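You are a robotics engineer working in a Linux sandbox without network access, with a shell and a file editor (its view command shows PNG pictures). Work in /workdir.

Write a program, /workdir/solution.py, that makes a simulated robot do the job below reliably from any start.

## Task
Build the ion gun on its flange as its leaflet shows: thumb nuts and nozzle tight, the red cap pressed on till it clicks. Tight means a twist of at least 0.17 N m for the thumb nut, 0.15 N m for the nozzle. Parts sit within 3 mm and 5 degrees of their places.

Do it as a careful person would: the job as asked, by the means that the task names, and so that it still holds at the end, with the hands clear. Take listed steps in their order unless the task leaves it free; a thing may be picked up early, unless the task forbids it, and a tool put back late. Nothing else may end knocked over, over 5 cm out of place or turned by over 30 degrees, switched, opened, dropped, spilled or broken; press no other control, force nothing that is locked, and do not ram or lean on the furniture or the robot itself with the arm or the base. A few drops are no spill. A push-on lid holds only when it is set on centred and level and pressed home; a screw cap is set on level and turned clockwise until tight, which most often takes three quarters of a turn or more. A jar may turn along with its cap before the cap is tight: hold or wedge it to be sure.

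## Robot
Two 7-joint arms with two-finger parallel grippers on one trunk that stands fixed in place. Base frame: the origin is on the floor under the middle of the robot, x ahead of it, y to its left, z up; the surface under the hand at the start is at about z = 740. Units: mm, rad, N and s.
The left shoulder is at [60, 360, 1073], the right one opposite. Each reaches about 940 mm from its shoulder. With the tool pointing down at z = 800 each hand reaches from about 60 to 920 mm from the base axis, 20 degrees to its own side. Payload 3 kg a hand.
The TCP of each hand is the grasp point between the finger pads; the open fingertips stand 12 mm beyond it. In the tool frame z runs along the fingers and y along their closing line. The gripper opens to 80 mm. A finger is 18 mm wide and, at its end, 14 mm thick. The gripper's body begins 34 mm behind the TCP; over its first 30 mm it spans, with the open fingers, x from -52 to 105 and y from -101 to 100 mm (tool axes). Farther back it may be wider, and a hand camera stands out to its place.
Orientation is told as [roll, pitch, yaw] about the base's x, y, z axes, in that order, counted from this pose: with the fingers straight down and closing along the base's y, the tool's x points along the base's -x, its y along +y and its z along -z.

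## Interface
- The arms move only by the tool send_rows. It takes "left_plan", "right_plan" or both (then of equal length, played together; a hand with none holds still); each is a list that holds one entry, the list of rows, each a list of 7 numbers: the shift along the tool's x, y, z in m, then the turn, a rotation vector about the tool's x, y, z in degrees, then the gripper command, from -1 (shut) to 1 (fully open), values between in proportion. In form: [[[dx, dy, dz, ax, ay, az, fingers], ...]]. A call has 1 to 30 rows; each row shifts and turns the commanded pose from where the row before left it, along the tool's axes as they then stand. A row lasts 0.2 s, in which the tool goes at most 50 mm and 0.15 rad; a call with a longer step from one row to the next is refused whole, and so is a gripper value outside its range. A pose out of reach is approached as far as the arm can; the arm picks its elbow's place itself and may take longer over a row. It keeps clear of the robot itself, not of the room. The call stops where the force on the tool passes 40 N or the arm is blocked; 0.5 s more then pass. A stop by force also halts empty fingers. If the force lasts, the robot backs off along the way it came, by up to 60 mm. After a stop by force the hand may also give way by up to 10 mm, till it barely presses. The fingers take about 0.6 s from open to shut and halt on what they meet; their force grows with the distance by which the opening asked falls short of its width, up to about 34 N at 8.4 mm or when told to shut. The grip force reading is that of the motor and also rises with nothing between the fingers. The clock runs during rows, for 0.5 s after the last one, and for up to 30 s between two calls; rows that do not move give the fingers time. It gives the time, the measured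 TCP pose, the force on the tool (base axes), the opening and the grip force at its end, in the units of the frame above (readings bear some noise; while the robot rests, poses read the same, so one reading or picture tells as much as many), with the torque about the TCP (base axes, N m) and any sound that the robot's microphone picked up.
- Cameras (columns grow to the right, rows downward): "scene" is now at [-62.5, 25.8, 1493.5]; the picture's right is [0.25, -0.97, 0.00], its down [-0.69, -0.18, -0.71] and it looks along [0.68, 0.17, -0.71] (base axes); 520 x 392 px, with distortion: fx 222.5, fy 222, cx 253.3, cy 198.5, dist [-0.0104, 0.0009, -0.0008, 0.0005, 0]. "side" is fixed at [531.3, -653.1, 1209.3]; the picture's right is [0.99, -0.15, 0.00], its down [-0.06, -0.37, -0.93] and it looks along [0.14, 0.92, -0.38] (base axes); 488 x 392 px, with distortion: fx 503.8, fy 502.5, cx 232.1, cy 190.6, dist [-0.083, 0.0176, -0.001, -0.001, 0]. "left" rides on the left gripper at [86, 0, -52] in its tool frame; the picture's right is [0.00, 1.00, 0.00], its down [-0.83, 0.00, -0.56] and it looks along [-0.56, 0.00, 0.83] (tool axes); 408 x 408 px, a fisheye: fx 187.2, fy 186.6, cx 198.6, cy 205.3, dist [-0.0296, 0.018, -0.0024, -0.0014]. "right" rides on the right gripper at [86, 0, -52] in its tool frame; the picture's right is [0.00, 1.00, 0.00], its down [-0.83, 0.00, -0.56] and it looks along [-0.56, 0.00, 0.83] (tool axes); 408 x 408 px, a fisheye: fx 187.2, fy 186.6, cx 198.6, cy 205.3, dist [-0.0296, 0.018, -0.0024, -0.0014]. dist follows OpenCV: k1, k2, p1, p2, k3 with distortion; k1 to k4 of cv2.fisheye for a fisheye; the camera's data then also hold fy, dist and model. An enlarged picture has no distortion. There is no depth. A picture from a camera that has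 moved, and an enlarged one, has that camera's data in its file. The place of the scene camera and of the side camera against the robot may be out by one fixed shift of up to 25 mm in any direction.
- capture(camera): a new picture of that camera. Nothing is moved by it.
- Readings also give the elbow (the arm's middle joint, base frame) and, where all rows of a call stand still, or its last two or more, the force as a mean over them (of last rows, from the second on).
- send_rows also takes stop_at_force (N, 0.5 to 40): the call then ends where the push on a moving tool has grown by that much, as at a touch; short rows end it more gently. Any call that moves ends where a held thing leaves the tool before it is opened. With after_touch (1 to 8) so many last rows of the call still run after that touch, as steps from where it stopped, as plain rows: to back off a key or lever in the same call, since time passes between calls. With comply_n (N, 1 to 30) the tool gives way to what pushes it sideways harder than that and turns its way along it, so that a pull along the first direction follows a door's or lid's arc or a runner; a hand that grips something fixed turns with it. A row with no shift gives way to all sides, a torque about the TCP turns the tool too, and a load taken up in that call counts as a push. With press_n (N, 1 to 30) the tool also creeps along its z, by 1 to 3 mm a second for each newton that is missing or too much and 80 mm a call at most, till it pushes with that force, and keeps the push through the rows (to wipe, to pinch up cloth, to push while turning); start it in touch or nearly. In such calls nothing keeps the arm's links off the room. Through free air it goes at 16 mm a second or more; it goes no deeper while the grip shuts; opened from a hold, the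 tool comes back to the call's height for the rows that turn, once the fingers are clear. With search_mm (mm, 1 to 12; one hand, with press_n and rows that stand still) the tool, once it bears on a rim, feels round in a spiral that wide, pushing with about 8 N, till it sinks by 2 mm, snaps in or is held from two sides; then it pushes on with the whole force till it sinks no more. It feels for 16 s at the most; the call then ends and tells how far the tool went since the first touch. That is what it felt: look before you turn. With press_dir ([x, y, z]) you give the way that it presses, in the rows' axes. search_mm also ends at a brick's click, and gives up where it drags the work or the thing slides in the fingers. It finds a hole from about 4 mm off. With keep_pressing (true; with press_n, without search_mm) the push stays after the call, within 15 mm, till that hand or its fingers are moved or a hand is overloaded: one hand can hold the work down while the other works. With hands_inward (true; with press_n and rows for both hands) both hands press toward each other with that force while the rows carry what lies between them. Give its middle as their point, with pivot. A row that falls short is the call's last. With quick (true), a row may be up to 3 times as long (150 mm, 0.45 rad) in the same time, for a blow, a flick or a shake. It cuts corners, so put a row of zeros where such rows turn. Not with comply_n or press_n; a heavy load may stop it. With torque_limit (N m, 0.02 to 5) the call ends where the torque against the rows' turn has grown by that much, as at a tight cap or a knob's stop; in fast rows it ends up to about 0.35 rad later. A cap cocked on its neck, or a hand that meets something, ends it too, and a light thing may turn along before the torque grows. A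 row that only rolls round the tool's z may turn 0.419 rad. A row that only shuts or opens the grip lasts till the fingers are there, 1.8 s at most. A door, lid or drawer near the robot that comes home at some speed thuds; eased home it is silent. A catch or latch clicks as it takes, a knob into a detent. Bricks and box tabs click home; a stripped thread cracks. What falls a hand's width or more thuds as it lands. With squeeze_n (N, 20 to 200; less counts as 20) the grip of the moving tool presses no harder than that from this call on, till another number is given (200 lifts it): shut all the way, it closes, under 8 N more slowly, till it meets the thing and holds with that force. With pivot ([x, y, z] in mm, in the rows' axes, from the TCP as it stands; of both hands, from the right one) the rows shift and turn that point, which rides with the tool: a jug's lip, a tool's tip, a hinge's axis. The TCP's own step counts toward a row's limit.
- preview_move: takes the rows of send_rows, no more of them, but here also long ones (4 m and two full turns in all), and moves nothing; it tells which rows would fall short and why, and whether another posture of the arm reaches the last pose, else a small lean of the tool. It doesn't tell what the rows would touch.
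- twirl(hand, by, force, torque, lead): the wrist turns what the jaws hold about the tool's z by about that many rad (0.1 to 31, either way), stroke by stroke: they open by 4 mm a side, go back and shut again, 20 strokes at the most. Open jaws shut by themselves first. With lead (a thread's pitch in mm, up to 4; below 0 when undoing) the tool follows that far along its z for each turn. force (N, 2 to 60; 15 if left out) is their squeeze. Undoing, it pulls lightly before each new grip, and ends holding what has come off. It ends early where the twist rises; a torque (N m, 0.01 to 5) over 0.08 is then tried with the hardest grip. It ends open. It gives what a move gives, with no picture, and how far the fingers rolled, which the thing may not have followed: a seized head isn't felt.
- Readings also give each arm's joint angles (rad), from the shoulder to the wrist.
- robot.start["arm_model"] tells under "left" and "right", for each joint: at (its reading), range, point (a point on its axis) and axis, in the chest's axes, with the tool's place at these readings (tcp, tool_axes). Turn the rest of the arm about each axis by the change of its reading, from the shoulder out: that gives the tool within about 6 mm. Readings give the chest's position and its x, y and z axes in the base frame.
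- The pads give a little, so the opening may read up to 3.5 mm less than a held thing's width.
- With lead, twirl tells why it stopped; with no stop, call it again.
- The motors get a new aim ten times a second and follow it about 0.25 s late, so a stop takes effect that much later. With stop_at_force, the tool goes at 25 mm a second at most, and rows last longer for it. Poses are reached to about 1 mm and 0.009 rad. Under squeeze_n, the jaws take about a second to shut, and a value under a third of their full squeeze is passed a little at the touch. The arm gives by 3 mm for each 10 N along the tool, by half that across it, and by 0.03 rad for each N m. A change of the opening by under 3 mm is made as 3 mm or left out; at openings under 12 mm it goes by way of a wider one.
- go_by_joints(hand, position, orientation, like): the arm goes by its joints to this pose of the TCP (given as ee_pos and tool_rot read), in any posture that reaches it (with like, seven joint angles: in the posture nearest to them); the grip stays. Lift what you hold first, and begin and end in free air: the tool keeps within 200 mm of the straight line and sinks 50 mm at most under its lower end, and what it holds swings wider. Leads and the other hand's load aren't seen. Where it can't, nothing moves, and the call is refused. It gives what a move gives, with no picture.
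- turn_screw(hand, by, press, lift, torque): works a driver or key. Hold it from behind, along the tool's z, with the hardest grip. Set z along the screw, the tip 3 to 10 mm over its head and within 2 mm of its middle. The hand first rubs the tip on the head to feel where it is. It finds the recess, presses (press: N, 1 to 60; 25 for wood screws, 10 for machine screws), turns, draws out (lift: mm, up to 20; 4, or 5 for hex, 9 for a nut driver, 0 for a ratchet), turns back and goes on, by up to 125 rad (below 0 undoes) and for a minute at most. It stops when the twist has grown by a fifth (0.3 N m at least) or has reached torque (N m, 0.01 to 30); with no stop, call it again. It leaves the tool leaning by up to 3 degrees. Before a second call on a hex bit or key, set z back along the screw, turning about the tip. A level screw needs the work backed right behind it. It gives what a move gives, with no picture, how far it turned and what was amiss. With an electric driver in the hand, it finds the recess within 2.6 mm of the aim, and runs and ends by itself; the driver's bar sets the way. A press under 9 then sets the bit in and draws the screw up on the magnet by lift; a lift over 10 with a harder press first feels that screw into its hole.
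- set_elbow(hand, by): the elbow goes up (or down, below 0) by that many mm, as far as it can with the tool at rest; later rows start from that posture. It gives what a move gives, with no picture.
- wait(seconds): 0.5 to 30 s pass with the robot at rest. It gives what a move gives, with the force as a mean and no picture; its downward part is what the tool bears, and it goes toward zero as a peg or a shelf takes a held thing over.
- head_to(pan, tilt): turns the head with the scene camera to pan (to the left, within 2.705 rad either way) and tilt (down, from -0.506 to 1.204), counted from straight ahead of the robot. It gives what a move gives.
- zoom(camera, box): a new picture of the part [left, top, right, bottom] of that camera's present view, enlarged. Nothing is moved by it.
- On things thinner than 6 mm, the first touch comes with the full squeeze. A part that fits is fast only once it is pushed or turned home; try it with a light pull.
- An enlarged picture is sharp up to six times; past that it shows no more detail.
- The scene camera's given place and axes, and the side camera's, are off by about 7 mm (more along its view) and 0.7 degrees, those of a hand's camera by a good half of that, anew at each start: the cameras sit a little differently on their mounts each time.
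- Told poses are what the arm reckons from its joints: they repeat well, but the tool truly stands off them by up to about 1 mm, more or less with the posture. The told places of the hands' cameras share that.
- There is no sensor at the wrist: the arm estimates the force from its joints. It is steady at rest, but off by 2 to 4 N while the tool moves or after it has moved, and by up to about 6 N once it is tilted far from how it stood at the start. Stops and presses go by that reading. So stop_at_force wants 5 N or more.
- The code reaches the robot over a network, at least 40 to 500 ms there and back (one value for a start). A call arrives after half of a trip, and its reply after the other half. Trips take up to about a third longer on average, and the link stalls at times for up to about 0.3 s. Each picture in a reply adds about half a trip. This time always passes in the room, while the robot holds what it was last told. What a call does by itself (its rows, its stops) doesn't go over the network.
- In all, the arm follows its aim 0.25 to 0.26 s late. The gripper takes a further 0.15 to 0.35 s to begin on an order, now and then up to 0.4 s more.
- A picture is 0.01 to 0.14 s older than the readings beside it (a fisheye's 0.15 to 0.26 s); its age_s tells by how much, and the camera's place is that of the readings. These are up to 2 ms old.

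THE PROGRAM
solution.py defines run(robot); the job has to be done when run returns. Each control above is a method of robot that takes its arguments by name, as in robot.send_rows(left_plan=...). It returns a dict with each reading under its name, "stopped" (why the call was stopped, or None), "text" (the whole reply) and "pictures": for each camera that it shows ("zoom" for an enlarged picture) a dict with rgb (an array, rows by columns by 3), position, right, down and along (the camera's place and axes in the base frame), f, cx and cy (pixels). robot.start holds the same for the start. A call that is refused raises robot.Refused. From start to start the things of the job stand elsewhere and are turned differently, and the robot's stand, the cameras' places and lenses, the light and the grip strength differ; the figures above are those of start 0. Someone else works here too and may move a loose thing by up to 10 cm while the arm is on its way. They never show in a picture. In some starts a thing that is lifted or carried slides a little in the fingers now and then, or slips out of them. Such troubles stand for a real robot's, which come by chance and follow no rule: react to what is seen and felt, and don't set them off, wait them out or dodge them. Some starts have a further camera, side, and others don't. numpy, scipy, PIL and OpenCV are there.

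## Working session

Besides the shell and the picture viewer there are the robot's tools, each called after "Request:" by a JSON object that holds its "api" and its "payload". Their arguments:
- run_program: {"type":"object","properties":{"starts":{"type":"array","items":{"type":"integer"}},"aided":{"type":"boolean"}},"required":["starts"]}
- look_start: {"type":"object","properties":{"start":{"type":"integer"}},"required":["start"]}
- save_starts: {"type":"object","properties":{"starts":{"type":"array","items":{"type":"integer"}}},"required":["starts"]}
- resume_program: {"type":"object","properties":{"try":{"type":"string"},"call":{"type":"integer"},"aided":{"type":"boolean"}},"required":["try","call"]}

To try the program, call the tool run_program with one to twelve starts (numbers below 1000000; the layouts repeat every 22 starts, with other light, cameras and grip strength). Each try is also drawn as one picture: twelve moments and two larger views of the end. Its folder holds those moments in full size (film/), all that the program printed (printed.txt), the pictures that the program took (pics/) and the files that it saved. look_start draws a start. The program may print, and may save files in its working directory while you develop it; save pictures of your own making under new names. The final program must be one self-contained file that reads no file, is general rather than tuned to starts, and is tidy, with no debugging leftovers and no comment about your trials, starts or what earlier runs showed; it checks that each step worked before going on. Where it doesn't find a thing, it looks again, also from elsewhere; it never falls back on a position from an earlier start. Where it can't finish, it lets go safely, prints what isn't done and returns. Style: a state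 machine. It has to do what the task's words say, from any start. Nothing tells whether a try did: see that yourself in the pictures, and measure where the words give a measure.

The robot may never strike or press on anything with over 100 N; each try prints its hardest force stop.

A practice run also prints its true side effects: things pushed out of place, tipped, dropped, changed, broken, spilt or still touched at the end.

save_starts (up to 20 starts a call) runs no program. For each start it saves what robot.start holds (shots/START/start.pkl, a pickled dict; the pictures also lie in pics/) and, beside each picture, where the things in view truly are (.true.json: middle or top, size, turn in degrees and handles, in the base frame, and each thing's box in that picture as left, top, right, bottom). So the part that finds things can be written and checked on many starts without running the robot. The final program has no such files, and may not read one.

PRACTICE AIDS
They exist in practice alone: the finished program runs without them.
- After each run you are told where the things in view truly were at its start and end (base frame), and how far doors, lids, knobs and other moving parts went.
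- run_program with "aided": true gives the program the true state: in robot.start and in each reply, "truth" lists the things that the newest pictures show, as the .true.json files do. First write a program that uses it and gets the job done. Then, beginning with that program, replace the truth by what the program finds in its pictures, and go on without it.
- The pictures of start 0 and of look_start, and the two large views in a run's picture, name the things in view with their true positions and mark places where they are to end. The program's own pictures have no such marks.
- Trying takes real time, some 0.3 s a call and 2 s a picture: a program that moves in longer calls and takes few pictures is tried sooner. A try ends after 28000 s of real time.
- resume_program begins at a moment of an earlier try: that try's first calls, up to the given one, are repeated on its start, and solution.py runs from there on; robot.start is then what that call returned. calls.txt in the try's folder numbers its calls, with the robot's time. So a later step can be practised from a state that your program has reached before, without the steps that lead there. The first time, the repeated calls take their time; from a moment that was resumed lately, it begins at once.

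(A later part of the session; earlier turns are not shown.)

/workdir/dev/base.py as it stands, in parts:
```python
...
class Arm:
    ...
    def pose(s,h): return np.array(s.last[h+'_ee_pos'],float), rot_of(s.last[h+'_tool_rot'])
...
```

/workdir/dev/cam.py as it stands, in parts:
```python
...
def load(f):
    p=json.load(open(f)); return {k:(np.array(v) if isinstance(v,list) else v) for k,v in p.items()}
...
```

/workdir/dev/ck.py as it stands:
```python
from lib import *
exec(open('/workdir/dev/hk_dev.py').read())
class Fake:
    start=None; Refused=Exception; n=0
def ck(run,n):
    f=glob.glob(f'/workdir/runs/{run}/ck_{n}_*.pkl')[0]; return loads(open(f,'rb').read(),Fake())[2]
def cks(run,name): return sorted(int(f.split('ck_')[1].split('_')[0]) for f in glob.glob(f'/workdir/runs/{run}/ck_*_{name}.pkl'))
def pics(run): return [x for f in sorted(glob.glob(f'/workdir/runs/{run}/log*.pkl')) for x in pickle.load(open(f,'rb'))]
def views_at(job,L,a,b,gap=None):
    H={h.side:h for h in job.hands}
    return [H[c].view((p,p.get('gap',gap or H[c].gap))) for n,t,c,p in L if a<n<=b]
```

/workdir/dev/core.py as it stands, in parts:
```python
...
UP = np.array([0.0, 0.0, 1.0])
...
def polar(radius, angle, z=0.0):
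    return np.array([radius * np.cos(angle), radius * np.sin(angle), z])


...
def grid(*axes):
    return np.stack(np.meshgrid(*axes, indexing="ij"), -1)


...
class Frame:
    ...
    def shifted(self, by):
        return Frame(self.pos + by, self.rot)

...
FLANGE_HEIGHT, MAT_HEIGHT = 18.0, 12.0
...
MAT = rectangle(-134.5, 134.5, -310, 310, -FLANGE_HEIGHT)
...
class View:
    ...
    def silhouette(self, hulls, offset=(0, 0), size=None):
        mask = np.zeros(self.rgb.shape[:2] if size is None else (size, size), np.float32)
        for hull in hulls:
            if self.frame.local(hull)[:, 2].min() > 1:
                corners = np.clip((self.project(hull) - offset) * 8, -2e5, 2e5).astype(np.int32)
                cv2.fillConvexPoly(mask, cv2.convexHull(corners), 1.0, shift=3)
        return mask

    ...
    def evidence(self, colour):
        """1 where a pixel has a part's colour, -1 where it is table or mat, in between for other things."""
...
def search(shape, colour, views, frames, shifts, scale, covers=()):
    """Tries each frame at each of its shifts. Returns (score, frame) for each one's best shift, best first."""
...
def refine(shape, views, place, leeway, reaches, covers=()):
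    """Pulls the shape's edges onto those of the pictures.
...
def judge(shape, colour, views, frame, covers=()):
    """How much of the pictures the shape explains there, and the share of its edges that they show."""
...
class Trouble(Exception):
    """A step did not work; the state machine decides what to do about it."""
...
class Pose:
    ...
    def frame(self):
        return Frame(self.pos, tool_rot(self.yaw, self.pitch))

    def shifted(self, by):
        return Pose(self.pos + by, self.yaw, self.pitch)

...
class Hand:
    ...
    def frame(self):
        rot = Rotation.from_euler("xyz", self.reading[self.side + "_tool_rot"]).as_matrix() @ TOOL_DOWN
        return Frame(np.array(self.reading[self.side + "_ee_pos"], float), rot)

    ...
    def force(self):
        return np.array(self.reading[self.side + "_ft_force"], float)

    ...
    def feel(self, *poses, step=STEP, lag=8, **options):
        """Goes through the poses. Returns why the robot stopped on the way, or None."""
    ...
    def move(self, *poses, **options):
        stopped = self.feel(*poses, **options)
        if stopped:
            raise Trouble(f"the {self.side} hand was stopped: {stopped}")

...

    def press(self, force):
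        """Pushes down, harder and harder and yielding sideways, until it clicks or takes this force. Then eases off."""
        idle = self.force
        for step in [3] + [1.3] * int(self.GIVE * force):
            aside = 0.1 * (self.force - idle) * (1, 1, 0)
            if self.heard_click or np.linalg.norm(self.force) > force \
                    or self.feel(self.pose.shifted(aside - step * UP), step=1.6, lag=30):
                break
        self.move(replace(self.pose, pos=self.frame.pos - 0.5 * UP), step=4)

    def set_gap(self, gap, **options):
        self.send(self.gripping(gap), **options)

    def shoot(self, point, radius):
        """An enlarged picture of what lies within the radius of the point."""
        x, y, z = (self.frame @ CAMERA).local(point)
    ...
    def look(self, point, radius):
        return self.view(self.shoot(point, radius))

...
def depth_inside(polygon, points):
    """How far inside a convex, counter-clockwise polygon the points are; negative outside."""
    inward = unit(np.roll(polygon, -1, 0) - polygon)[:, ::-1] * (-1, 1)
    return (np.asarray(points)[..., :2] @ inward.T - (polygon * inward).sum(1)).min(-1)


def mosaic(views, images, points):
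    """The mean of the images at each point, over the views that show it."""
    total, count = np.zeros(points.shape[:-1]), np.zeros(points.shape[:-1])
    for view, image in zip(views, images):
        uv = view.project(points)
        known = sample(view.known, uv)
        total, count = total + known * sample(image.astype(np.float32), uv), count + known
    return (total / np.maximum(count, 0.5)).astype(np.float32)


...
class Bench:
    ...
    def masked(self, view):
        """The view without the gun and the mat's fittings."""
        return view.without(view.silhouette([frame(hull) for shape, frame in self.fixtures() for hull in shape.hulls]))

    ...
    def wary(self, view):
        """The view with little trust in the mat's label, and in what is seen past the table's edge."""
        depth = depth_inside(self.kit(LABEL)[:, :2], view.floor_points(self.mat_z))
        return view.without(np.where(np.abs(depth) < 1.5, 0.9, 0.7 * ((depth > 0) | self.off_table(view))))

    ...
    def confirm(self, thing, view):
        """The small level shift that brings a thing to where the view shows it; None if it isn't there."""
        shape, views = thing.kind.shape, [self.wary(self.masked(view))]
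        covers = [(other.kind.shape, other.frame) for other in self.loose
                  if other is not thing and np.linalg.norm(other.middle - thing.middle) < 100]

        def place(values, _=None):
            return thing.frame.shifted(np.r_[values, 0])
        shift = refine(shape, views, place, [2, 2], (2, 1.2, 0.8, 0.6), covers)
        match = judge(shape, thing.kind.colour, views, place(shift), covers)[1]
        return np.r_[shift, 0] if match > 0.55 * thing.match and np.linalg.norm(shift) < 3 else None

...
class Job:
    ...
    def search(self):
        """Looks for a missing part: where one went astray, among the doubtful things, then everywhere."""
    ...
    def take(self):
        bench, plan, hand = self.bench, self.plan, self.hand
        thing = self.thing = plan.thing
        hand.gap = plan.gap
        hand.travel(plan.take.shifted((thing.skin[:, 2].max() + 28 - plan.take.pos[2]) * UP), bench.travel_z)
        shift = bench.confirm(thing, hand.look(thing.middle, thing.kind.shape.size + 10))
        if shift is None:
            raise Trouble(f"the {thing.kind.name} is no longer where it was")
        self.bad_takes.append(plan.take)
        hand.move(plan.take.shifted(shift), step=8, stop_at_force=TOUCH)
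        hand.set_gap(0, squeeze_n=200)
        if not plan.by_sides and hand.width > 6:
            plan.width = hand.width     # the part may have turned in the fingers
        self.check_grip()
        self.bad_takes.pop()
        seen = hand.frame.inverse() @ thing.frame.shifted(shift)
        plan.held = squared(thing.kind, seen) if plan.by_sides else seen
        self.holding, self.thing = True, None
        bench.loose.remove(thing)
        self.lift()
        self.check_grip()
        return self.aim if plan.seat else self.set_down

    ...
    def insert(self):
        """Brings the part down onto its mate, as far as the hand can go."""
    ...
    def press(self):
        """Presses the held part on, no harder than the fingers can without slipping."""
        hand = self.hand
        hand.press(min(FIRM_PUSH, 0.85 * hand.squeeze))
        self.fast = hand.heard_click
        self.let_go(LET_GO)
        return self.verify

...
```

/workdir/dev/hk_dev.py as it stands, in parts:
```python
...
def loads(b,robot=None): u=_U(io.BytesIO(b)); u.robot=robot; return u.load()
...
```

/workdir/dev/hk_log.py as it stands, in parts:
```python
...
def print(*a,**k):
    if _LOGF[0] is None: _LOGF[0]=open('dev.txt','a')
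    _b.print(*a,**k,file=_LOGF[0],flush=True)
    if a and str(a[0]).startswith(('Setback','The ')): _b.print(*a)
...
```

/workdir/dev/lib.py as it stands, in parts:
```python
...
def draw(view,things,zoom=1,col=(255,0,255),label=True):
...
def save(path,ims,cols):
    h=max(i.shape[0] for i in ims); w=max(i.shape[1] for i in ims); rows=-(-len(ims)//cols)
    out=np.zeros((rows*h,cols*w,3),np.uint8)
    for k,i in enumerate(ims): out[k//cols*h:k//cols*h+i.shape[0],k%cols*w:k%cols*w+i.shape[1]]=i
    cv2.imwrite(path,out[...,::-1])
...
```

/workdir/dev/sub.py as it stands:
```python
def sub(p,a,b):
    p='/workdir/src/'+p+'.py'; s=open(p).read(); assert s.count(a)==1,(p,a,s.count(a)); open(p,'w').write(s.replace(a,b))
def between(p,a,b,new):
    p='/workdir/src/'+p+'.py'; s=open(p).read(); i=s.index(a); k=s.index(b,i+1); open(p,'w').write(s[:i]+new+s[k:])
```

```bash
cd /workdir/dev && cat > t_conf.py <<'EOF'
from ck import *
out=[]
for run in sorted(glob.glob('/workdir/runs/02[23]_start*')):
    run=os.path.basename(run)
    try: L=pics(run)
    except Exception as e: continue
    T=[(n,c,p) for n,t,c,p in L if t=='take']
    for k in cks(run,'take'):
        c=[x for x in T if k<x[0]<=k+8]
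        if not c: continue
        try: job=ck(run,k) if glob.glob(f'/workdir/runs/{run}/ck_{k}_*.pkl')[0].endswith('take.pkl') else loads(open(f'/workdir/runs/{run}/ck_{k}_take.pkl','rb').read(),Fake())[2]
        except Exception as e: print(run,k,e); continue
        n,cam,p=c[0]
        out.append((run,k,open(f'/workdir/runs/{run}/ck_{k}_take.pkl','rb').read(),cam,p))
pickle.dump(out,open('/tmp/conf.pkl','wb')); print(len(out))
EOF
python3 t_conf.py; ls -la /tmp/conf.pkl
cat > t_conf2.py <<'EOF'
from ck import *
D=pickle.load(open('/tmp/conf.pkl','rb')); R=[]; ims=[]
for run,k,b,cam,p in D:
    job=loads(b,Fake())[2]; hand=job.hand; thing=job.plan.thing; self=job.bench
    view=hand.view((p,p.get('gap',job.plan.gap)))
    shape, views = thing.kind.shape, [self.wary(self.masked(view))]
    covers = [(other.kind.shape, other.frame) for other in self.loose if other is not thing and np.linalg.norm(other.middle - thing.middle) < 100]
    def place(values, _=None): return thing.frame.shifted(np.r_[values, 0])
    shift = refine(shape, views, place, [2, 2], (2, 1.2, 0.8, 0.6), covers)
    sc,match = judge(shape, thing.kind.colour, views, place(shift), covers)
    ins=views[0].silhouette([place(shift)(h) for h in shape.hulls]); ev=(ins*views[0].evidence(thing.kind.colour)).sum()/max((ins*views[0].known**2).sum(),1)
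    R.append((match/thing.match,match,np.linalg.norm(shift),ev,run,k,thing.kind.name))
    if match/thing.match<0.68 or np.linalg.norm(shift)>2:
        print(len(ims),np.round(R[-1][:4],2),R[-1][4:],shift)
        ims.append(cv2.resize(np.hstack([draw(view,[]),draw(view,[(shape,place(shift))])]),(600,300),interpolation=cv2.INTER_AREA))
A=np.array([r[:4] for r in R]); print(np.percentile(A,[0,2,5,10,50,90,98,100],axis=0))
save('/tmp/conf.png',[im for i,im in enumerate(ims)][:24],3)
EOF
python3 t_conf2.py
```

```text
449
-rw-r--r-- 1 agent agent 677995985 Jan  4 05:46 /tmp/conf.pkl
0 [0.55 0.5  1.03 0.64] ('022_start12', 766, 'thumb nut') [-0.9  -0.49]
1 [0.67 0.61 0.25 0.76] ('022_start12', 835, 'thumb nut') [ 0.24 -0.08]
2 [-0.01 -0.    0.16 -1.  ] ('022_start15', 226, 'long spacer') [-0.01  0.16]
3 [-0.   -0.    0.33 -1.  ] ('022_start5', 179, 'long spacer') [0.32 0.07]
4 [ 0.    0.    0.09 -1.  ] ('022_start7', 204, 'long spacer') [-0.09 -0.01]
5 [1.02 0.92 2.36 0.88] ('022_start7', 672, 'short spacer') [1.64 1.7 ]
6 [0.5  0.43 0.94 0.13] ('023_start14', 530, 'short spacer') [ 0.92 -0.2 ]
7 [0.51 0.45 1.09 0.13] ('023_start14', 545, 'short spacer') [ 1.06 -0.23]
8 [0.59 0.52 0.65 0.11] ('023_start14', 560, 'short spacer') [0.6  0.24]
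9 [0.78 0.7  2.92 0.9 ] ('023_start14', 768, 'thumb nut') [ 2.91 -0.19]
10 [-0.02 -0.02  0.18 -1.  ] ('023_start17', 485, 'short spacer') [ 0.18 -0.01]
11 [0.67 0.61 0.5  0.8 ] ('023_start17', 994, 'red cap') [-0.49 -0.11]
12 [0.97 0.94 2.02 0.98] ('023_start4', 347, 'medium spacer') [1.92 0.62]
13 [0.37 0.32 1.98 0.27] ('023_start4', 474, 'short spacer') [-1.97  0.21]
14 [0.52 0.42 0.84 0.2 ] ('023_start4', 489, 'short spacer') [-0.51  0.66]
15 [0.46 0.4  0.71 0.19] ('023_start4', 504, 'short spacer') [-0.69  0.17]
16 [0.52 0.44 0.76 0.19] ('023_start4', 519, 'short spacer') [-0.38  0.65]
17 [0.51 0.44 0.38 0.21] ('023_start4', 534, 'short spacer') [-0.38 -0.04]
18 [0.45 0.38 0.85 0.22] ('023_start4', 549, 'short spacer') [-0.84  0.11]
19 [0.49 0.43 0.51 0.2 ] ('023_start4', 564, 'short spacer') [-0.45  0.24]
20 [0.53 0.43 0.95 0.2 ] ('023_start4', 579, 'short spacer') [-0.29  0.9 ]
21 [0.55 0.46 1.48 0.23] ('023_start4', 594, 'short spacer') [1.41 0.45]
22 [0.5  0.4  1.28 0.22] ('023_start4', 609, 'short spacer') [-1.06  0.72]
23 [0.48 0.41 0.83 0.2 ] ('023_start4', 624, 'short spacer') [-0.51  0.65]
24 [-0.02 -0.02  0.05 -1.  ] ('023_start8', 336, 'medium spacer') [-0.05  0.02]
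[[-0.02 -0.02  0.01 -1.  ]
 [ 0.49  0.41  0.04 -0.16]
 [ 0.7   0.52  0.09 -0.02]
 [ 0.77  0.66  0.13  0.18]
 [ 0.95  0.84  0.4   0.76]
 [ 1.02  0.94  0.95  0.93]
 [ 1.12  0.96  1.59  0.96]
 [ 1.43  0.97  2.92  0.98]]
```

View /tmp/conf.png

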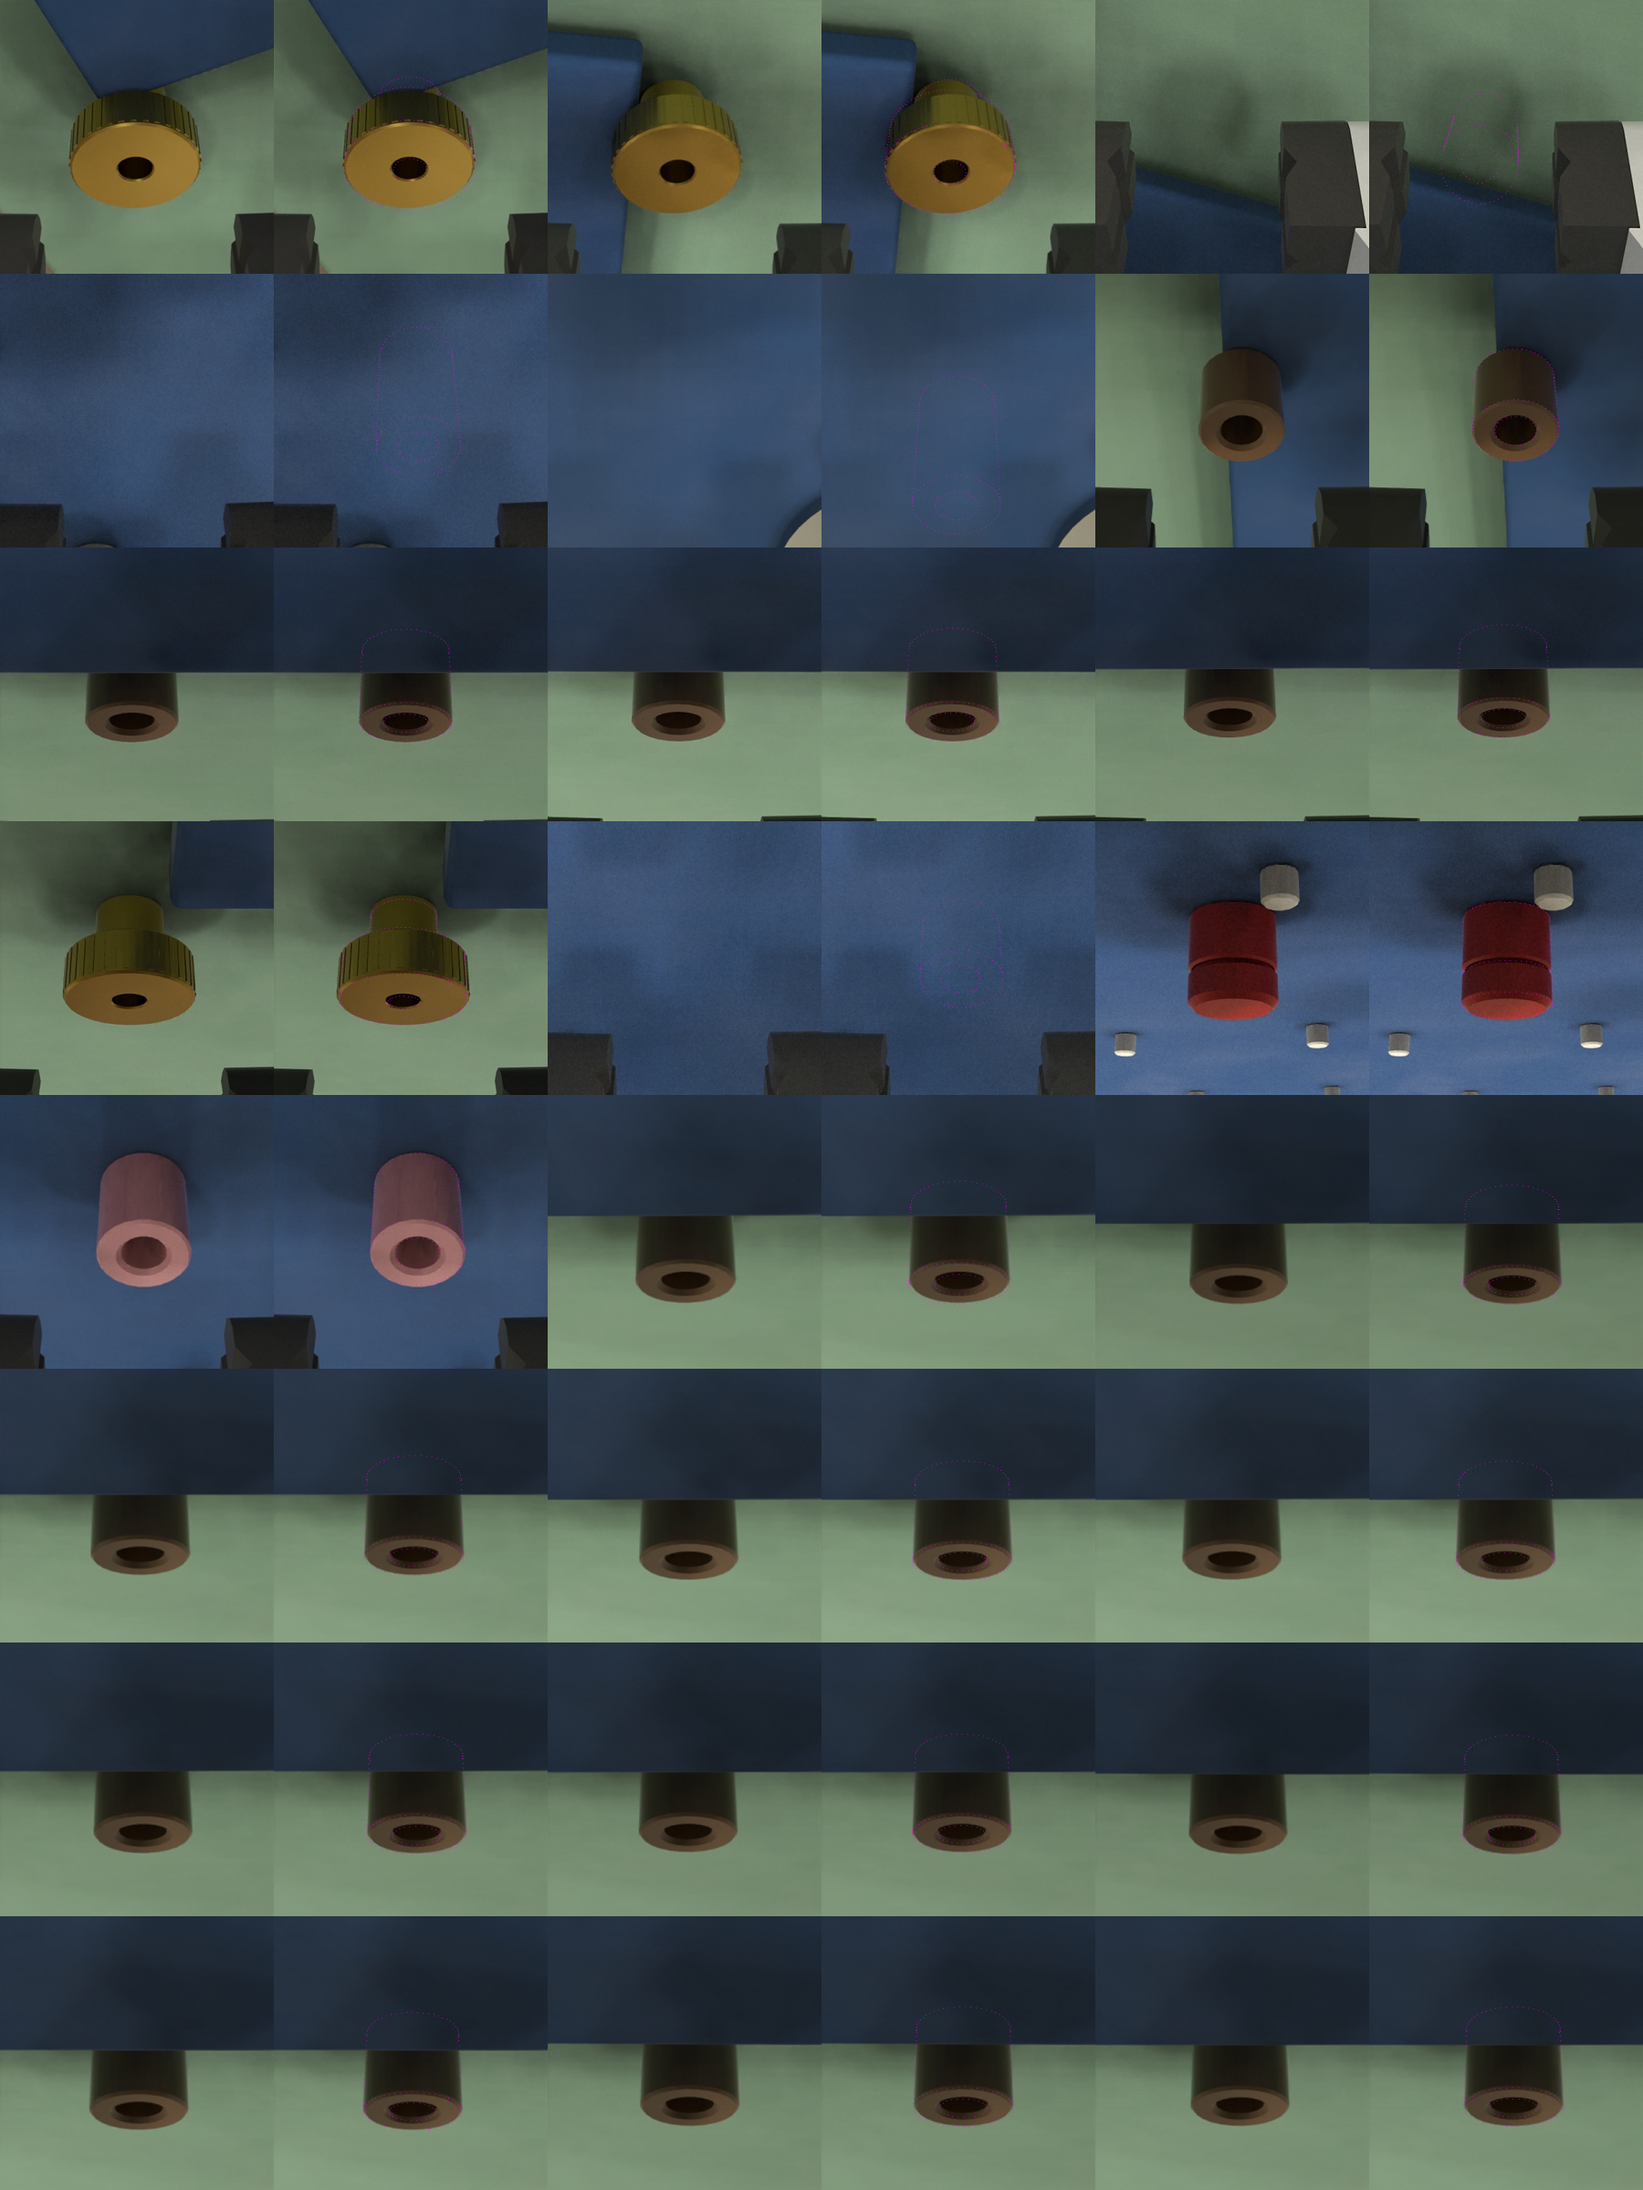

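```bash
cd /workdir && rm /tmp/conf.png; grep -n "plan.*red cap" -A110 runs/023_start8/dev.txt | tail -125 | cut -c1-170
```

```text
427:    plan left red cap take y0 p-30 gap 22.3 put [665.  55. 792.] y-6 p-30 FIT held [ 7.4  -0.   15.81]
428-[1131 t1969 l] take cpu 176 wall 5173 
429-    confirm [0.28 0.03 0.  ]
430-[1138 t1987 l] aim cpu 176 wall 5193 
431-    flange True [ 0.19 -0.03  0.  ] -1.40
432-    held [ 0.04 -0.    0.04] [-0.    0.11 -0.01] w 12.6
433-[1145 t1999 l] insert cpu 176 wall 5220 
434-    lower to 5.3: foot 6.1 off [ 0.01 -0.21] F [-2.3  0.2  3.2]
435-[1146 t2001 l] press cpu 176 wall 5230 foot 6.1 F [-2.3  0.2  3.2]
436-    push [665.4  54.8 796.1] [-3.9  1.8  6.9] 
437-    push [665.4  54.8 796. ] [-4.4  2.5  8.8] 
438-    push [665.2  54.8 795.7] [-2.   0.8  9.9] 
439-    push [665.4  54.7 795.4] [-4.1  1.8 13.4] 
440-    push [665.5  54.8 794.9] [-1.8  2.1 14.7] 
441-    push [665.4  54.8 794.6] [-1.6  2.2 15.3] 
442-    push [665.8  55.  793.4] [-2.2 -0.5 15. ] 
443-    push [665.8  54.8 793.1] [-2.2  1.3 16.8] 
444-    push [665.5  54.7 792.4] [-2.5  1.2 19.4] 
445-    push [665.5  54.7 792. ] [-2.8  1.3 21.6] 
446-[1160 t2024 l] verify cpu 177 wall 5397 
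447-    rise -0.13390612907642563
448-The red cap is not home yet.
449-[1161 t2024 l] push_home cpu 177 wall 5398 
450-    push [664.4  55.3 806. ] [-1.2  0.3  5.7] 
451-    push [664.5  55.3 805.9] [-1.6  1.2  8.5] 
452-    push [664.1  54.5 805.9] [-1.6  1.8 10.5] 
453-    push [664.4  54.3 805.7] [-1.3  0.2 15. ] 
454-    push [664.6  54.9 805.4] [-0.5  0.1 17. ] 
455-    push [665.8  55.2 805. ] [ 0.3 -0.1 17.8] 
456-    push [665.6  54.4 804.9] [ 0.9 -1.  21.7] 
457-    push [665.9  54.7 804.8] [ 0.5 -1.  22.6] 
458-    push [666.3  54.1 804.6] [ 0.3 -1.3 25.3] 
459-    push [667.   54.5 804.8] [ 1.1 -2.  26.8] 
460-    push [667.   52.5 804.7] [ 2.6 -3.3 30.9] 
461-    push [667.1  52.7 804.7] [ 2.9 -3.4 33.2] 
462-    push [668.6  52.  804.3] [ 2.1 -2.3 34.5] 
463-[1184 t2066 l] verify cpu 179 wall 5672 
464-    rise 1.3432866806913308
465-The red cap is not home yet.
466-[1185 t2066 l] push_home cpu 179 wall 5673 
467-    push [663.9  55.  805.6] [-2.1  0.6  8.4] 
468-    push [664.1  55.2 805.5] [-2.3  0.2 11. ] 
469-    push [664.5  55.3 805.4] [-2.3  0.3 12.7] 
470-    push [664.2  55.7 805.3] [-1.8  0.3 15.1] 
471-    push [664.4  55.3 804.9] [-0.2  0.  16.5] 
472-    push [665.6  54.9 804.8] [ 0.  -0.5 18.7] 
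473-    push [665.4  54.7 804.7] [ 0.7  0.  22.9] 
474-    push [666.3  54.4 804.7] [ 1.  -0.7 24.8] 
475-    push [666.9  53.5 804.4] [ 1.2 -1.2 27.6] 
476-    push [667.3  53.6 804.3] [ 1.5 -1.4 29.4] 
477-    push [668.1  53.2 804.2] [ 1.5 -1.7 32.5] 
478-    push [668.6  52.6 804. ] [ 1.3 -1.8 34.3] 
479-[1207 t2111 l] verify cpu 181 wall 5961 
480-    rise -1.7154954533504019
481-    rise 1.1914194339291226
482-The red cap is not home yet.
483-[1217 t2125 l] push_home cpu 181 wall 5984 
484-    push [663.8  55.2 805.7] [-1.2 -0.1  6.6] 
485-    push [663.8  54.8 805.6] [-1.1  0.6  9.6] 
486-    push [664.2  55.  805.6] [-1.   0.2 11. ] 
487-    push [663.9  55.1 805.6] [-0.8  0.1 13.1] 
488-    push [664.6  55.2 804.7] [ 0.8  0.  16.4] 
489-    push [665.5  55.2 804.9] [ 0.5 -0.9 15.9] 
490-    push [665.8  54.9 804.7] [ 0.6 -0.5 20.4] 
491-    push [666.7  54.5 804.4] [ 0.8 -0.3 22. ] 
492-    push [666.3  55.  804.4] [ 1.   0.1 25. ] 
493-    push [667.2  54.5 804.3] [ 1.   0.1 26.4] 
494-    push [667.3  55.  804.3] [ 1.1  0.3 28.9] 
495-    push [668.7  55.5 804.1] [ 3.8  0.2 32.1] 
496-    STOP stopped in row 3 (left hand): the force on the tool passed its limit at 48 N (the readings are from after the  F [-1.4 -0.1  1.1] w 0.4
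497-    SOUND heard snap
498-    push [669.9  55.3 802.4] [-1.4 -0.1  1.1] snap
499-    STOP stopped in row 2 (left hand): the force on the tool passed its limit at 40 N (the readings are from after the  F [ -4.8   0.6 -10.2] w 0.0
500-Setback: the left hand was stopped: stopped in row 2 (left hand): the force on the tool passed its limit at 40 N (the readings are from after the stop); the commanded
501-[1239 t2169 l] recover cpu 183 wall 6307 
502-[1242 t2175 l] verify cpu 183 wall 6359 
503-    rise -2.334448948252545
504-    rise -0.2283971513802534
505-Fitted: red cap
506-[1252 t2189 l] finish cpu 183 wall 6384 
507-The ion gun is built.
```

```bash
cd /workdir && for r in runs/02[23]_start*; do echo "$r $(grep -c push_home $r/dev.txt) $(grep ' push ' $r/dev.txt | head -1 | cut -c9-) -> $(grep ' push ' $r/dev.txt | grep -B1 -m1 snap | cut -c9- | tr '\n' ' ') g $(grep twist $r/dev.txt | tail -1| awk '{print $6}')"; done | grep snap
```

```text
runs/022_start10 0  [655.2 -24.9 793.4] [-1.1 -0.5 11. ]  ->  [655.2 -24.8 793.3] [-2.  -1.1 15. ]   [654.8 -25.  792.3] [-3.2 -2.1 17.1] snap  g 27.3
runs/022_start12 0  [688.7  95.3 794. ] [-1.2 -1.1  6. ]  ->  [689.1  95.1 793.8] [-1.6 -1.2 11.6]   [688.9  95.1 793. ] [-2.4 -0.2 13.1] snap  g 27.9
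runs/022_start13 0  [674.   52.2 796. ] [-2.  -4.8  8.3]  ->  [674.1  52.  795.8] [-3.2 -5.1 18.1]   [673.5  51.9 794.8] [-3.9 -6.4 18.1] snap  g 30.2
runs/022_start7 0  [644.4 108.6 793.3] [-3.6 -0.8 12.9]  ->  [644.2 108.4 793.1] [-3.5 -0.7 19. ]   [644.  108.4 792.3] [-4.3 -0.3 19.2] snap  g 28.7
runs/023_start14 0  [651.4  68.7 794.5] [-4.9 -4.1  8.8]  ->  [651.3  68.7 794.3] [-3.3 -3.5 15. ]   [651.3  68.1 793.3] [-3.  -3.4 14.9] snap  g 34.2
runs/023_start15 0  [656.6 120.2 795.9] [1.7 1.5 4.1]  ->  [656.3 119.9 795.6] [ 1.9  1.2 17.3]   [656.1 120.3 794.6] [-0.7  3.4 19. ] snap  g 31.3
runs/023_start16 0  [694.1  52.8 792.5] [-5.8  2.3 10. ]  ->  [694.2  52.7 792.1] [-5.7  3.  17.3]   [694.7  52.9 791.2] [-4.5  2.8 18.4] snap  g 29.6
runs/023_start17 0  [679.3  19.5 791.9] [ 0.1 -0.1  6.2]  ->  [679.8  19.9 790.8] [ 0.  -1.3 23.9]   [680.3  19.6 790. ] [ 1.1 -1.6 24.9] snap  g 31.4
runs/023_start18 0  [687.4  88.1 793.7] [-5.8  0.4  9.1]  ->  [687.4  88.1 793.5] [-3.7 -0.5 13.8]   [687.4  88.2 792.7] [-5.4  0.2 16.1] snap  g 28.9
runs/023_start6 0  [663.2  16.4 792.6] [-5.8 -1.2  9.9]  ->  [663.2  16.2 792.5] [-6.  -0.5 13.6]   [662.8  16.2 791.4] [-6.5 -1.1 15.6] snap  g 30.8
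runs/023_start8 3  [665.4  54.8 796.1] [-3.9  1.8  6.9]  ->  [668.7  55.5 804.1] [ 3.8  0.2 32.1]   [669.9  55.3 802.4] [-1.4 -0.1  1.1] snap  g 24.9
runs/023_start9 0  [713.1  64.8 793.9] [-2.6  2.9  8.6]  ->  [713.1  64.7 793.7] [-1.7  2.8 16.5]   [712.9  65.  792.5] [-2.6  3.5 16.8] snap  g 23.1
```

```bash
cd /workdir && ls runs/023_start8 | grep -v ck_ ; sed -n '1232,1245p' runs/023_start8/calls.txt | cut -c1-700; ls runs/023_start8/film | head -20
```

```text
calls.txt
dev.txt
film
film.png
log00.pkl
log01.pkl
log02.pkl
log03.pkl
log04.pkl
log05.pkl
pics
printed.txt
solution.py
1232 2158.2 s send_rows
1233 2159.7 s send_rows
1234 2161.2 s send_rows
1235 2162.8 s send_rows
1236 2164.4 s send_rows
1237 2165.9 s send_rows
1238 2167.6 s send_rows
1239 2168.9 s send_rows
1240 2171.7 s send_rows
1241 2173.4 s send_rows
1242 2175.1 s send_rows
1243 2175.5 s zoom
1244 2176.3 s preview_move
1245 2179.4 s send_rows
00_0s.png
01_45s.png
02_100s.png
03_202s.png
04_322s.png
05_492s.png
06_803s.png
07_994s.png
08_1227s.png
09_1510s.png
10_1860s.png
11_2194s.png
```

```bash
cd /workdir && for r in runs/020_start2 runs/020_start3; do ls $r | grep -v ck_ | tr '\n' ' '; grep -n -i "snap" -B14 $r/printed.txt | cut -c1-200 | tail -40; done
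```

```text
calls.txt film film.png log.pkl pics printed.txt solution.py 84-    push [657.3  35.5 806.1] [-1.3 -1.3  9.8] 
85-    push [658.1  35.8 805.7] [-0.8 -1.3 10.8] 
86-    push [658.1  35.8 805.6] [-0.5 -1.8 13. ] 
87-    push [658.1  35.8 805.6] [-1.1 -2.2 14.9] 
88-    push [658.1  35.9 805.5] [-1.6 -2.7 16.7] 
89-    push [658.   35.9 805.5] [-2.3 -3.2 18.5] 
90-    push [657.9  35.9 805.4] [-2.7 -3.7 20.4] 
91-    push [657.9  36.  805.4] [-3.1 -4.2 22.1] 
92-    push [657.9  35.8 805.3] [-2.8 -3.1 23.6] 
93-    push [657.8  36.  805.3] [-4.  -5.  25.8] 
94-    push [657.8  35.9 805.2] [-3.7 -4.1 27.2] 
95-    push [657.8  36.1 805.2] [-4.9 -6.1 29.5] 
96-    push [657.8  36.  805.2] [-4.7 -5.2 30.9] 
97-    push [657.9  35.8 805.1] [-5.  -5.5 32.7] 
98:    SOUND heard snap
calls.txt film film.png log.pkl pics printed.txt solution.py 137-[340 t614 l] verify cpu 58 wall 1979 
138-    rise 1.6835951429421812
139-    rise 1.4909665411477135
140-The red cap is not home yet.
141-[350 t625 l] push_home cpu 58 wall 1997 
142-    push [691.2 109.7 806.1] [1.  0.5 9.1] 
143-    push [691.6 109.6 805.8] [ 1.5  0.6 10.4] 
144-    push [691.8 109.5 805.7] [ 1.4  0.6 10.5] 
145-    push [691.9 109.5 805.6] [ 0.2  1.3 12.9] 
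146-    push [691.7 109.4 805.5] [ 1.9  2.  14. ] 
147-    push [691.9 109.4 805.5] [ 0.1  2.4 16.1] 
148-    push [691.8 109.3 805.5] [-1.2  2.9 19.9] 
149-    push [691.6 109.4 805.4] [ 0.6  0.6 21.4] 
150-    push [691.8 109.3 805.4] [-2.3  2.6 24. ] 
151:    SOUND heard snap
152:    push [691.4 109.5 805. ] [-3.1  2.6 24.8] snap
```

```bash
cd /workdir/dev && cat hk_nut.py; cat build.sh; cat > /tmp/ed1.py <<'EOF'
import sys; sys.path.insert(0,'/workdir/dev')
from sub import *
between('d_hand','    def press(self, force):','    def set_gap(','''    def press(self, force):
        """Pushes down, harder and harder, until it clicks or takes this force. Then eases off.

        On the way it yields to a sideways force, but keeps the fingers from wandering.
        """
        idle, start = self.force, self.frame.pos
        for step in [3] + [1.3] * int(self.GIVE * force):
            if self.heard_click or np.linalg.norm(self.force) > force:
                break
            aside = (0.1 * (self.force - idle) + 0.5 * (start - self.frame.pos)) * (1, 1, 0)
            if self.feel(self.pose.shifted(aside - step * UP), step=1.6, lag=30):
                return
        self.move(replace(self.pose, pos=self.frame.pos - 0.5 * UP), step=4)

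''')
sub('e_bench','''def mosaic(views, images, points):''','''class MatTop:
    """The mat as a cover for what stands behind it on the table."""

    @staticmethod
    def hides(points, eye):
        share = (-FLANGE_HEIGHT - points[:, 2]) / (eye[2] - points[:, 2])
        crossing = points + share[:, None] * (eye - points)
        return (points[:, 2] < -FLANGE_HEIGHT - 2) & (depth_inside(MAT[:, :2], crossing) > 0)


def mosaic(views, images, points):''')
sub('e_bench','''                  if other is not thing and np.linalg.norm(other.middle - thing.middle) < 100]
''','''                  if other is not thing and np.linalg.norm(other.middle - thing.middle) < 100] + [(MatTop, self.kit)]
''')
sub('e_bench','''if match > 0.55 * thing.match and np.linalg.norm(shift) < 3 else None''','''if match > 0.4 * thing.match and np.linalg.norm(shift) < 3.5 else None''')
sub('g_job','''        shift = bench.confirm(thing, hand.look(thing.middle, thing.kind.shape.size + 10))
        if shift is None:
            raise Trouble(f"the {thing.kind.name} is no longer where it was")
        self.bad_takes.append(plan.take)
''','''        self.bad_takes.append(plan.take)
        shift = bench.confirm(thing, hand.look(thing.middle, thing.kind.shape.size + 10))
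        if shift is None:
            raise Trouble(f"the {thing.kind.name} is not seen where it was")
''')
EOF
python3 /tmp/ed1.py && ./build.sh >/dev/null; cd /workdir/dev
cat > t_conf3.py <<'EOF'
from ck import *
D=pickle.load(open('/tmp/conf.pkl','rb')); R=[]; rng=np.random.default_rng(0); FP=[]
for run,k,b,cam,p in D:
    job=loads(b,Fake())[2]; hand=job.hand; thing=job.plan.thing; self=job.bench
    view=hand.view((p,p.get('gap',job.plan.gap)))
    shape, views = thing.kind.shape, [self.wary(self.masked(view))]
    covers = [(other.kind.shape, other.frame) for other in self.loose if other is not thing and np.linalg.norm(other.middle - thing.middle) < 100]+[(MatTop,self.kit)]
    def test(off):
        def place(values, _=None): return thing.frame.shifted(np.r_[values+off, 0])
        shift = refine(shape, views, place, [2, 2], (2, 1.2, 0.8, 0.6), covers)
        return shift,judge(shape, thing.kind.colour, views, place(shift), covers)[1]/thing.match
    s0,m0=test(np.zeros(2)); R.append((m0,np.linalg.norm(s0)))
    if m0<0.68 or np.linalg.norm(s0)>2: print(run,k,thing.kind.name,round(m0,2),s0)
    if m0>0.3:
        for d in (4,8):
            off=polar(d,rng.uniform(0,7))[:2]; s,m=test(off); err=np.linalg.norm(s+off-s0); FP.append((d,m,err,np.linalg.norm(s)))
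FP=np.array(FP)
for th in (0.3,0.4,0.5,0.55):
    print(th,[(d,int(((FP[:,0]==d)&(FP[:,1]>th)&(FP[:,2]>1.5)&(FP[:,3]<3.5)).sum())) for d in (4,8)],len(FP)//2)
EOF
python3 t_conf3.py
```

```text
LEAFLET[:]=[LEAFLET[14],LEAFLET[19]]+LEAFLET[:14]+LEAFLET[15:19]
STOP=lambda job,name: len(job.bench.built)>=1 or job.setbacks>2
#!/bin/bash
# build.sh [extra files]: core into dev/core.py, core + extras into solution.py
cd /workdir; cat src/*.py > dev/core.py; cat dev/core.py "$@" > solution.py; python3 -m py_compile solution.py
022_start12 766 thumb nut 0.66 [-0.73 -0.07]
022_start12 835 thumb nut 0.67 [ 0.24 -0.08]
022_start15 226 long spacer -0.01 [-0.01  0.16]
022_start5 179 long spacer -0.0 [0.32 0.07]
022_start7 204 long spacer 0.0 [-0.09 -0.01]
022_start7 672 short spacer 1.02 [1.64 1.7 ]
023_start14 768 thumb nut 0.78 [ 2.91 -0.19]
023_start17 485 short spacer -0.02 [ 0.18 -0.01]
023_start17 994 red cap 0.67 [-0.49 -0.11]
023_start4 347 medium spacer 0.97 [1.92 0.62]
023_start4 474 short spacer 0.52 [-2.    0.21]
023_start4 504 short spacer 0.63 [-0.71  0.17]
023_start4 549 short spacer 0.61 [-0.87  0.1 ]
023_start4 564 short spacer 0.66 [-0.46  0.24]
023_start4 609 short spacer 0.66 [-1.09  0.72]
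023_start4 624 short spacer 0.67 [-0.55  0.64]
023_start8 336 medium spacer -0.0 [-0.06 -0.09]
0.3 [(4, 79), (8, 7)] 444
0.4 [(4, 38), (8, 4)] 444
0.5 [(4, 16), (8, 2)] 444
0.55 [(4, 12), (8, 1)] 444
```

```bash
cd /workdir/dev && cat > t_conf4.py <<'EOF'
from ck import *
D=pickle.load(open('/tmp/conf.pkl','rb')); R=[]; rng=np.random.default_rng(0); FP=[]; t0=time.time()
for run,k,b,cam,p in D:
    job=loads(b,Fake())[2]; hand=job.hand; thing=job.plan.thing; self=job.bench
    view=hand.view((p,p.get('gap',job.plan.gap)))
    shape, views = thing.kind.shape, [self.wary(self.masked(view))]
    covers = [(other.kind.shape, other.frame) for other in self.loose if other is not thing and np.linalg.norm(other.middle - thing.middle) < 100]+[(MatTop,self.kit)]
    def old(off):
        def place(values, _=None): return thing.frame.shifted(np.r_[values+off, 0])
        shift = refine(shape, views, place, [2, 2], (2, 1.2, 0.8, 0.6), covers)
        return shift,judge(shape, thing.kind.colour, views, place(shift), covers)[1]/thing.match
    def test(off):
        fr=thing.frame.shifted(np.r_[off,0])
        shifts=grid(*[np.arange(-4,4.1,0.25)]*2,[0]).reshape(-1,3)
        st=search(shape,thing.kind.colour,views,[fr],shifts,np.clip(40 / shape.size, 1.5, 4),covers)[0][1]
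        def place(values, _=None): return st.shifted(np.r_[values, 0])
        f = place(refine(shape, views, place, [1, 1], (0.8, 0.6), covers))
        return (f.pos-fr.pos)[:2],judge(shape, thing.kind.colour, views, f, covers)[1]/thing.match
    so,mo=old(np.zeros(2)); s0,m0=test(np.zeros(2)); R.append((m0,mo,np.linalg.norm(s0-so)))
    if m0<0.68 or np.linalg.norm(s0)>2 or np.linalg.norm(s0-so)>0.4: print(run,k,thing.kind.name,round(m0,2),s0,round(mo,2),so)
    if m0>0.3:
        for d in (4,8):
            off=polar(d,rng.uniform(0,7))[:2]; s,m=test(off); err=np.linalg.norm(s+off-s0); FP.append((d,m,err,np.linalg.norm(s)))
FP=np.array(FP)
for th in (0.3,0.4,0.5,0.55):
    print(th,[(d,int(((FP[:,0]==d)&(FP[:,1]>th)&(FP[:,2]>1.5)&(FP[:,3]<3.5)).sum())) for d in (4,8)],len(FP)//2)
print(np.percentile(R,[2,10,50,90,98],axis=0),time.time()-t0)
EOF
python3 t_conf4.py
```

```text
022_start11 1003 nozzle 0.96 [0.47 0.52] 0.97 [0.16 0.19]
022_start12 766 thumb nut 0.66 [-0.96 -0.09] 0.66 [-0.73 -0.07]
022_start12 835 thumb nut 0.67 [ 0.17 -0.05] 0.67 [ 0.24 -0.08]
022_start12 959 nozzle 0.8 [-0.11  0.22] 0.99 [-0.3  -0.35]
022_start13 677 thumb nut 0.67 [-0.03  1.03] 0.73 [-0.01  0.79]
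022_start13 948 nozzle 0.81 [ 0.15 -0.17] 0.88 [0.39 0.15]
022_start15 226 long spacer 0.05 [ 3.84 -0.98] -0.01 [-0.01  0.16]
022_start5 179 long spacer 0.0 [-0.73 -4.03] -0.0 [0.32 0.07]
022_start7 204 long spacer 0.01 [-1.25  0.77] 0.0 [-0.09 -0.01]
022_start7 672 short spacer 1.02 [1.65 1.7 ] 1.02 [1.64 1.7 ]
022_start7 976 nozzle 0.88 [0.51 0.83] 0.99 [0.01 0.84]
023_start14 768 thumb nut 0.79 [ 2.93 -0.24] 0.78 [ 2.91 -0.19]
023_start14 911 nozzle 0.9 [0.48 0.77] 0.93 [0.27 0.35]
023_start14 960 red cap 0.84 [-2.32 -0.82] 0.74 [-1.6  -0.67]
023_start15 1078 nozzle 0.89 [-0.23 -0.95] 1.04 [-0.12 -0.4 ]
023_start15 1103 nozzle 0.95 [-0.01  0.77] 1.0 [0.12 0.39]
023_start17 485 short spacer 0.0 [-2.92  1.53] -0.02 [ 0.18 -0.01]
023_start17 994 red cap 0.73 [-1.    0.04] 0.67 [-0.49 -0.11]
023_start18 1039 nozzle 0.98 [0.35 0.93] 1.03 [0.04 0.55]
023_start4 347 medium spacer 0.97 [1.93 0.62] 0.97 [1.92 0.62]
023_start4 474 short spacer 0.85 [-2.87  0.26] 0.52 [-2.    0.21]
023_start4 489 short spacer 0.93 [-1.   0.7] 0.73 [-0.53  0.67]
023_start4 504 short spacer 0.82 [-1.19  0.2 ] 0.63 [-0.71  0.17]
023_start4 519 short spacer 0.9 [-0.86  0.69] 0.73 [-0.45  0.65]
023_start4 534 short spacer 0.84 [-0.85 -0.02] 0.68 [-0.4  -0.05]
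023_start4 549 short spacer 0.88 [-1.62  0.17] 0.61 [-0.87  0.1 ]
023_start4 564 short spacer 0.87 [-1.02  0.27] 0.66 [-0.46  0.24]
023_start4 579 short spacer 0.94 [-0.86  0.93] 0.72 [-0.29  0.9 ]
023_start4 594 short spacer 0.92 [0.91 0.47] 0.75 [1.4  0.44]
023_start4 609 short spacer 0.91 [-1.67  0.75] 0.66 [-1.09  0.72]
023_start4 624 short spacer 0.87 [-1.01  0.7 ] 0.67 [-0.55  0.64]
023_start8 336 medium spacer -0.01 [ 3.98 -4.01] -0.0 [-0.06 -0.09]
023_start8 889 thumb nut 0.66 [-0.14  0.23] 0.83 [ 0.15 -0.14]
023_start8 1030 nozzle 0.41 [-3.54  0.39] 0.94 [0.37 0.03]
0.3 [(4, 0), (8, 3)] 444
0.4 [(4, 0), (8, 1)] 444
0.5 [(4, 0), (8, 0)] 444
0.55 [(4, 0), (8, 0)] 444
[[0.67 0.66 0.  ]
 [0.79 0.77 0.  ]
 [0.95 0.95 0.02]
 [1.02 1.02 0.23]
 [1.13 1.12 0.61]] 66.84129476547241
```

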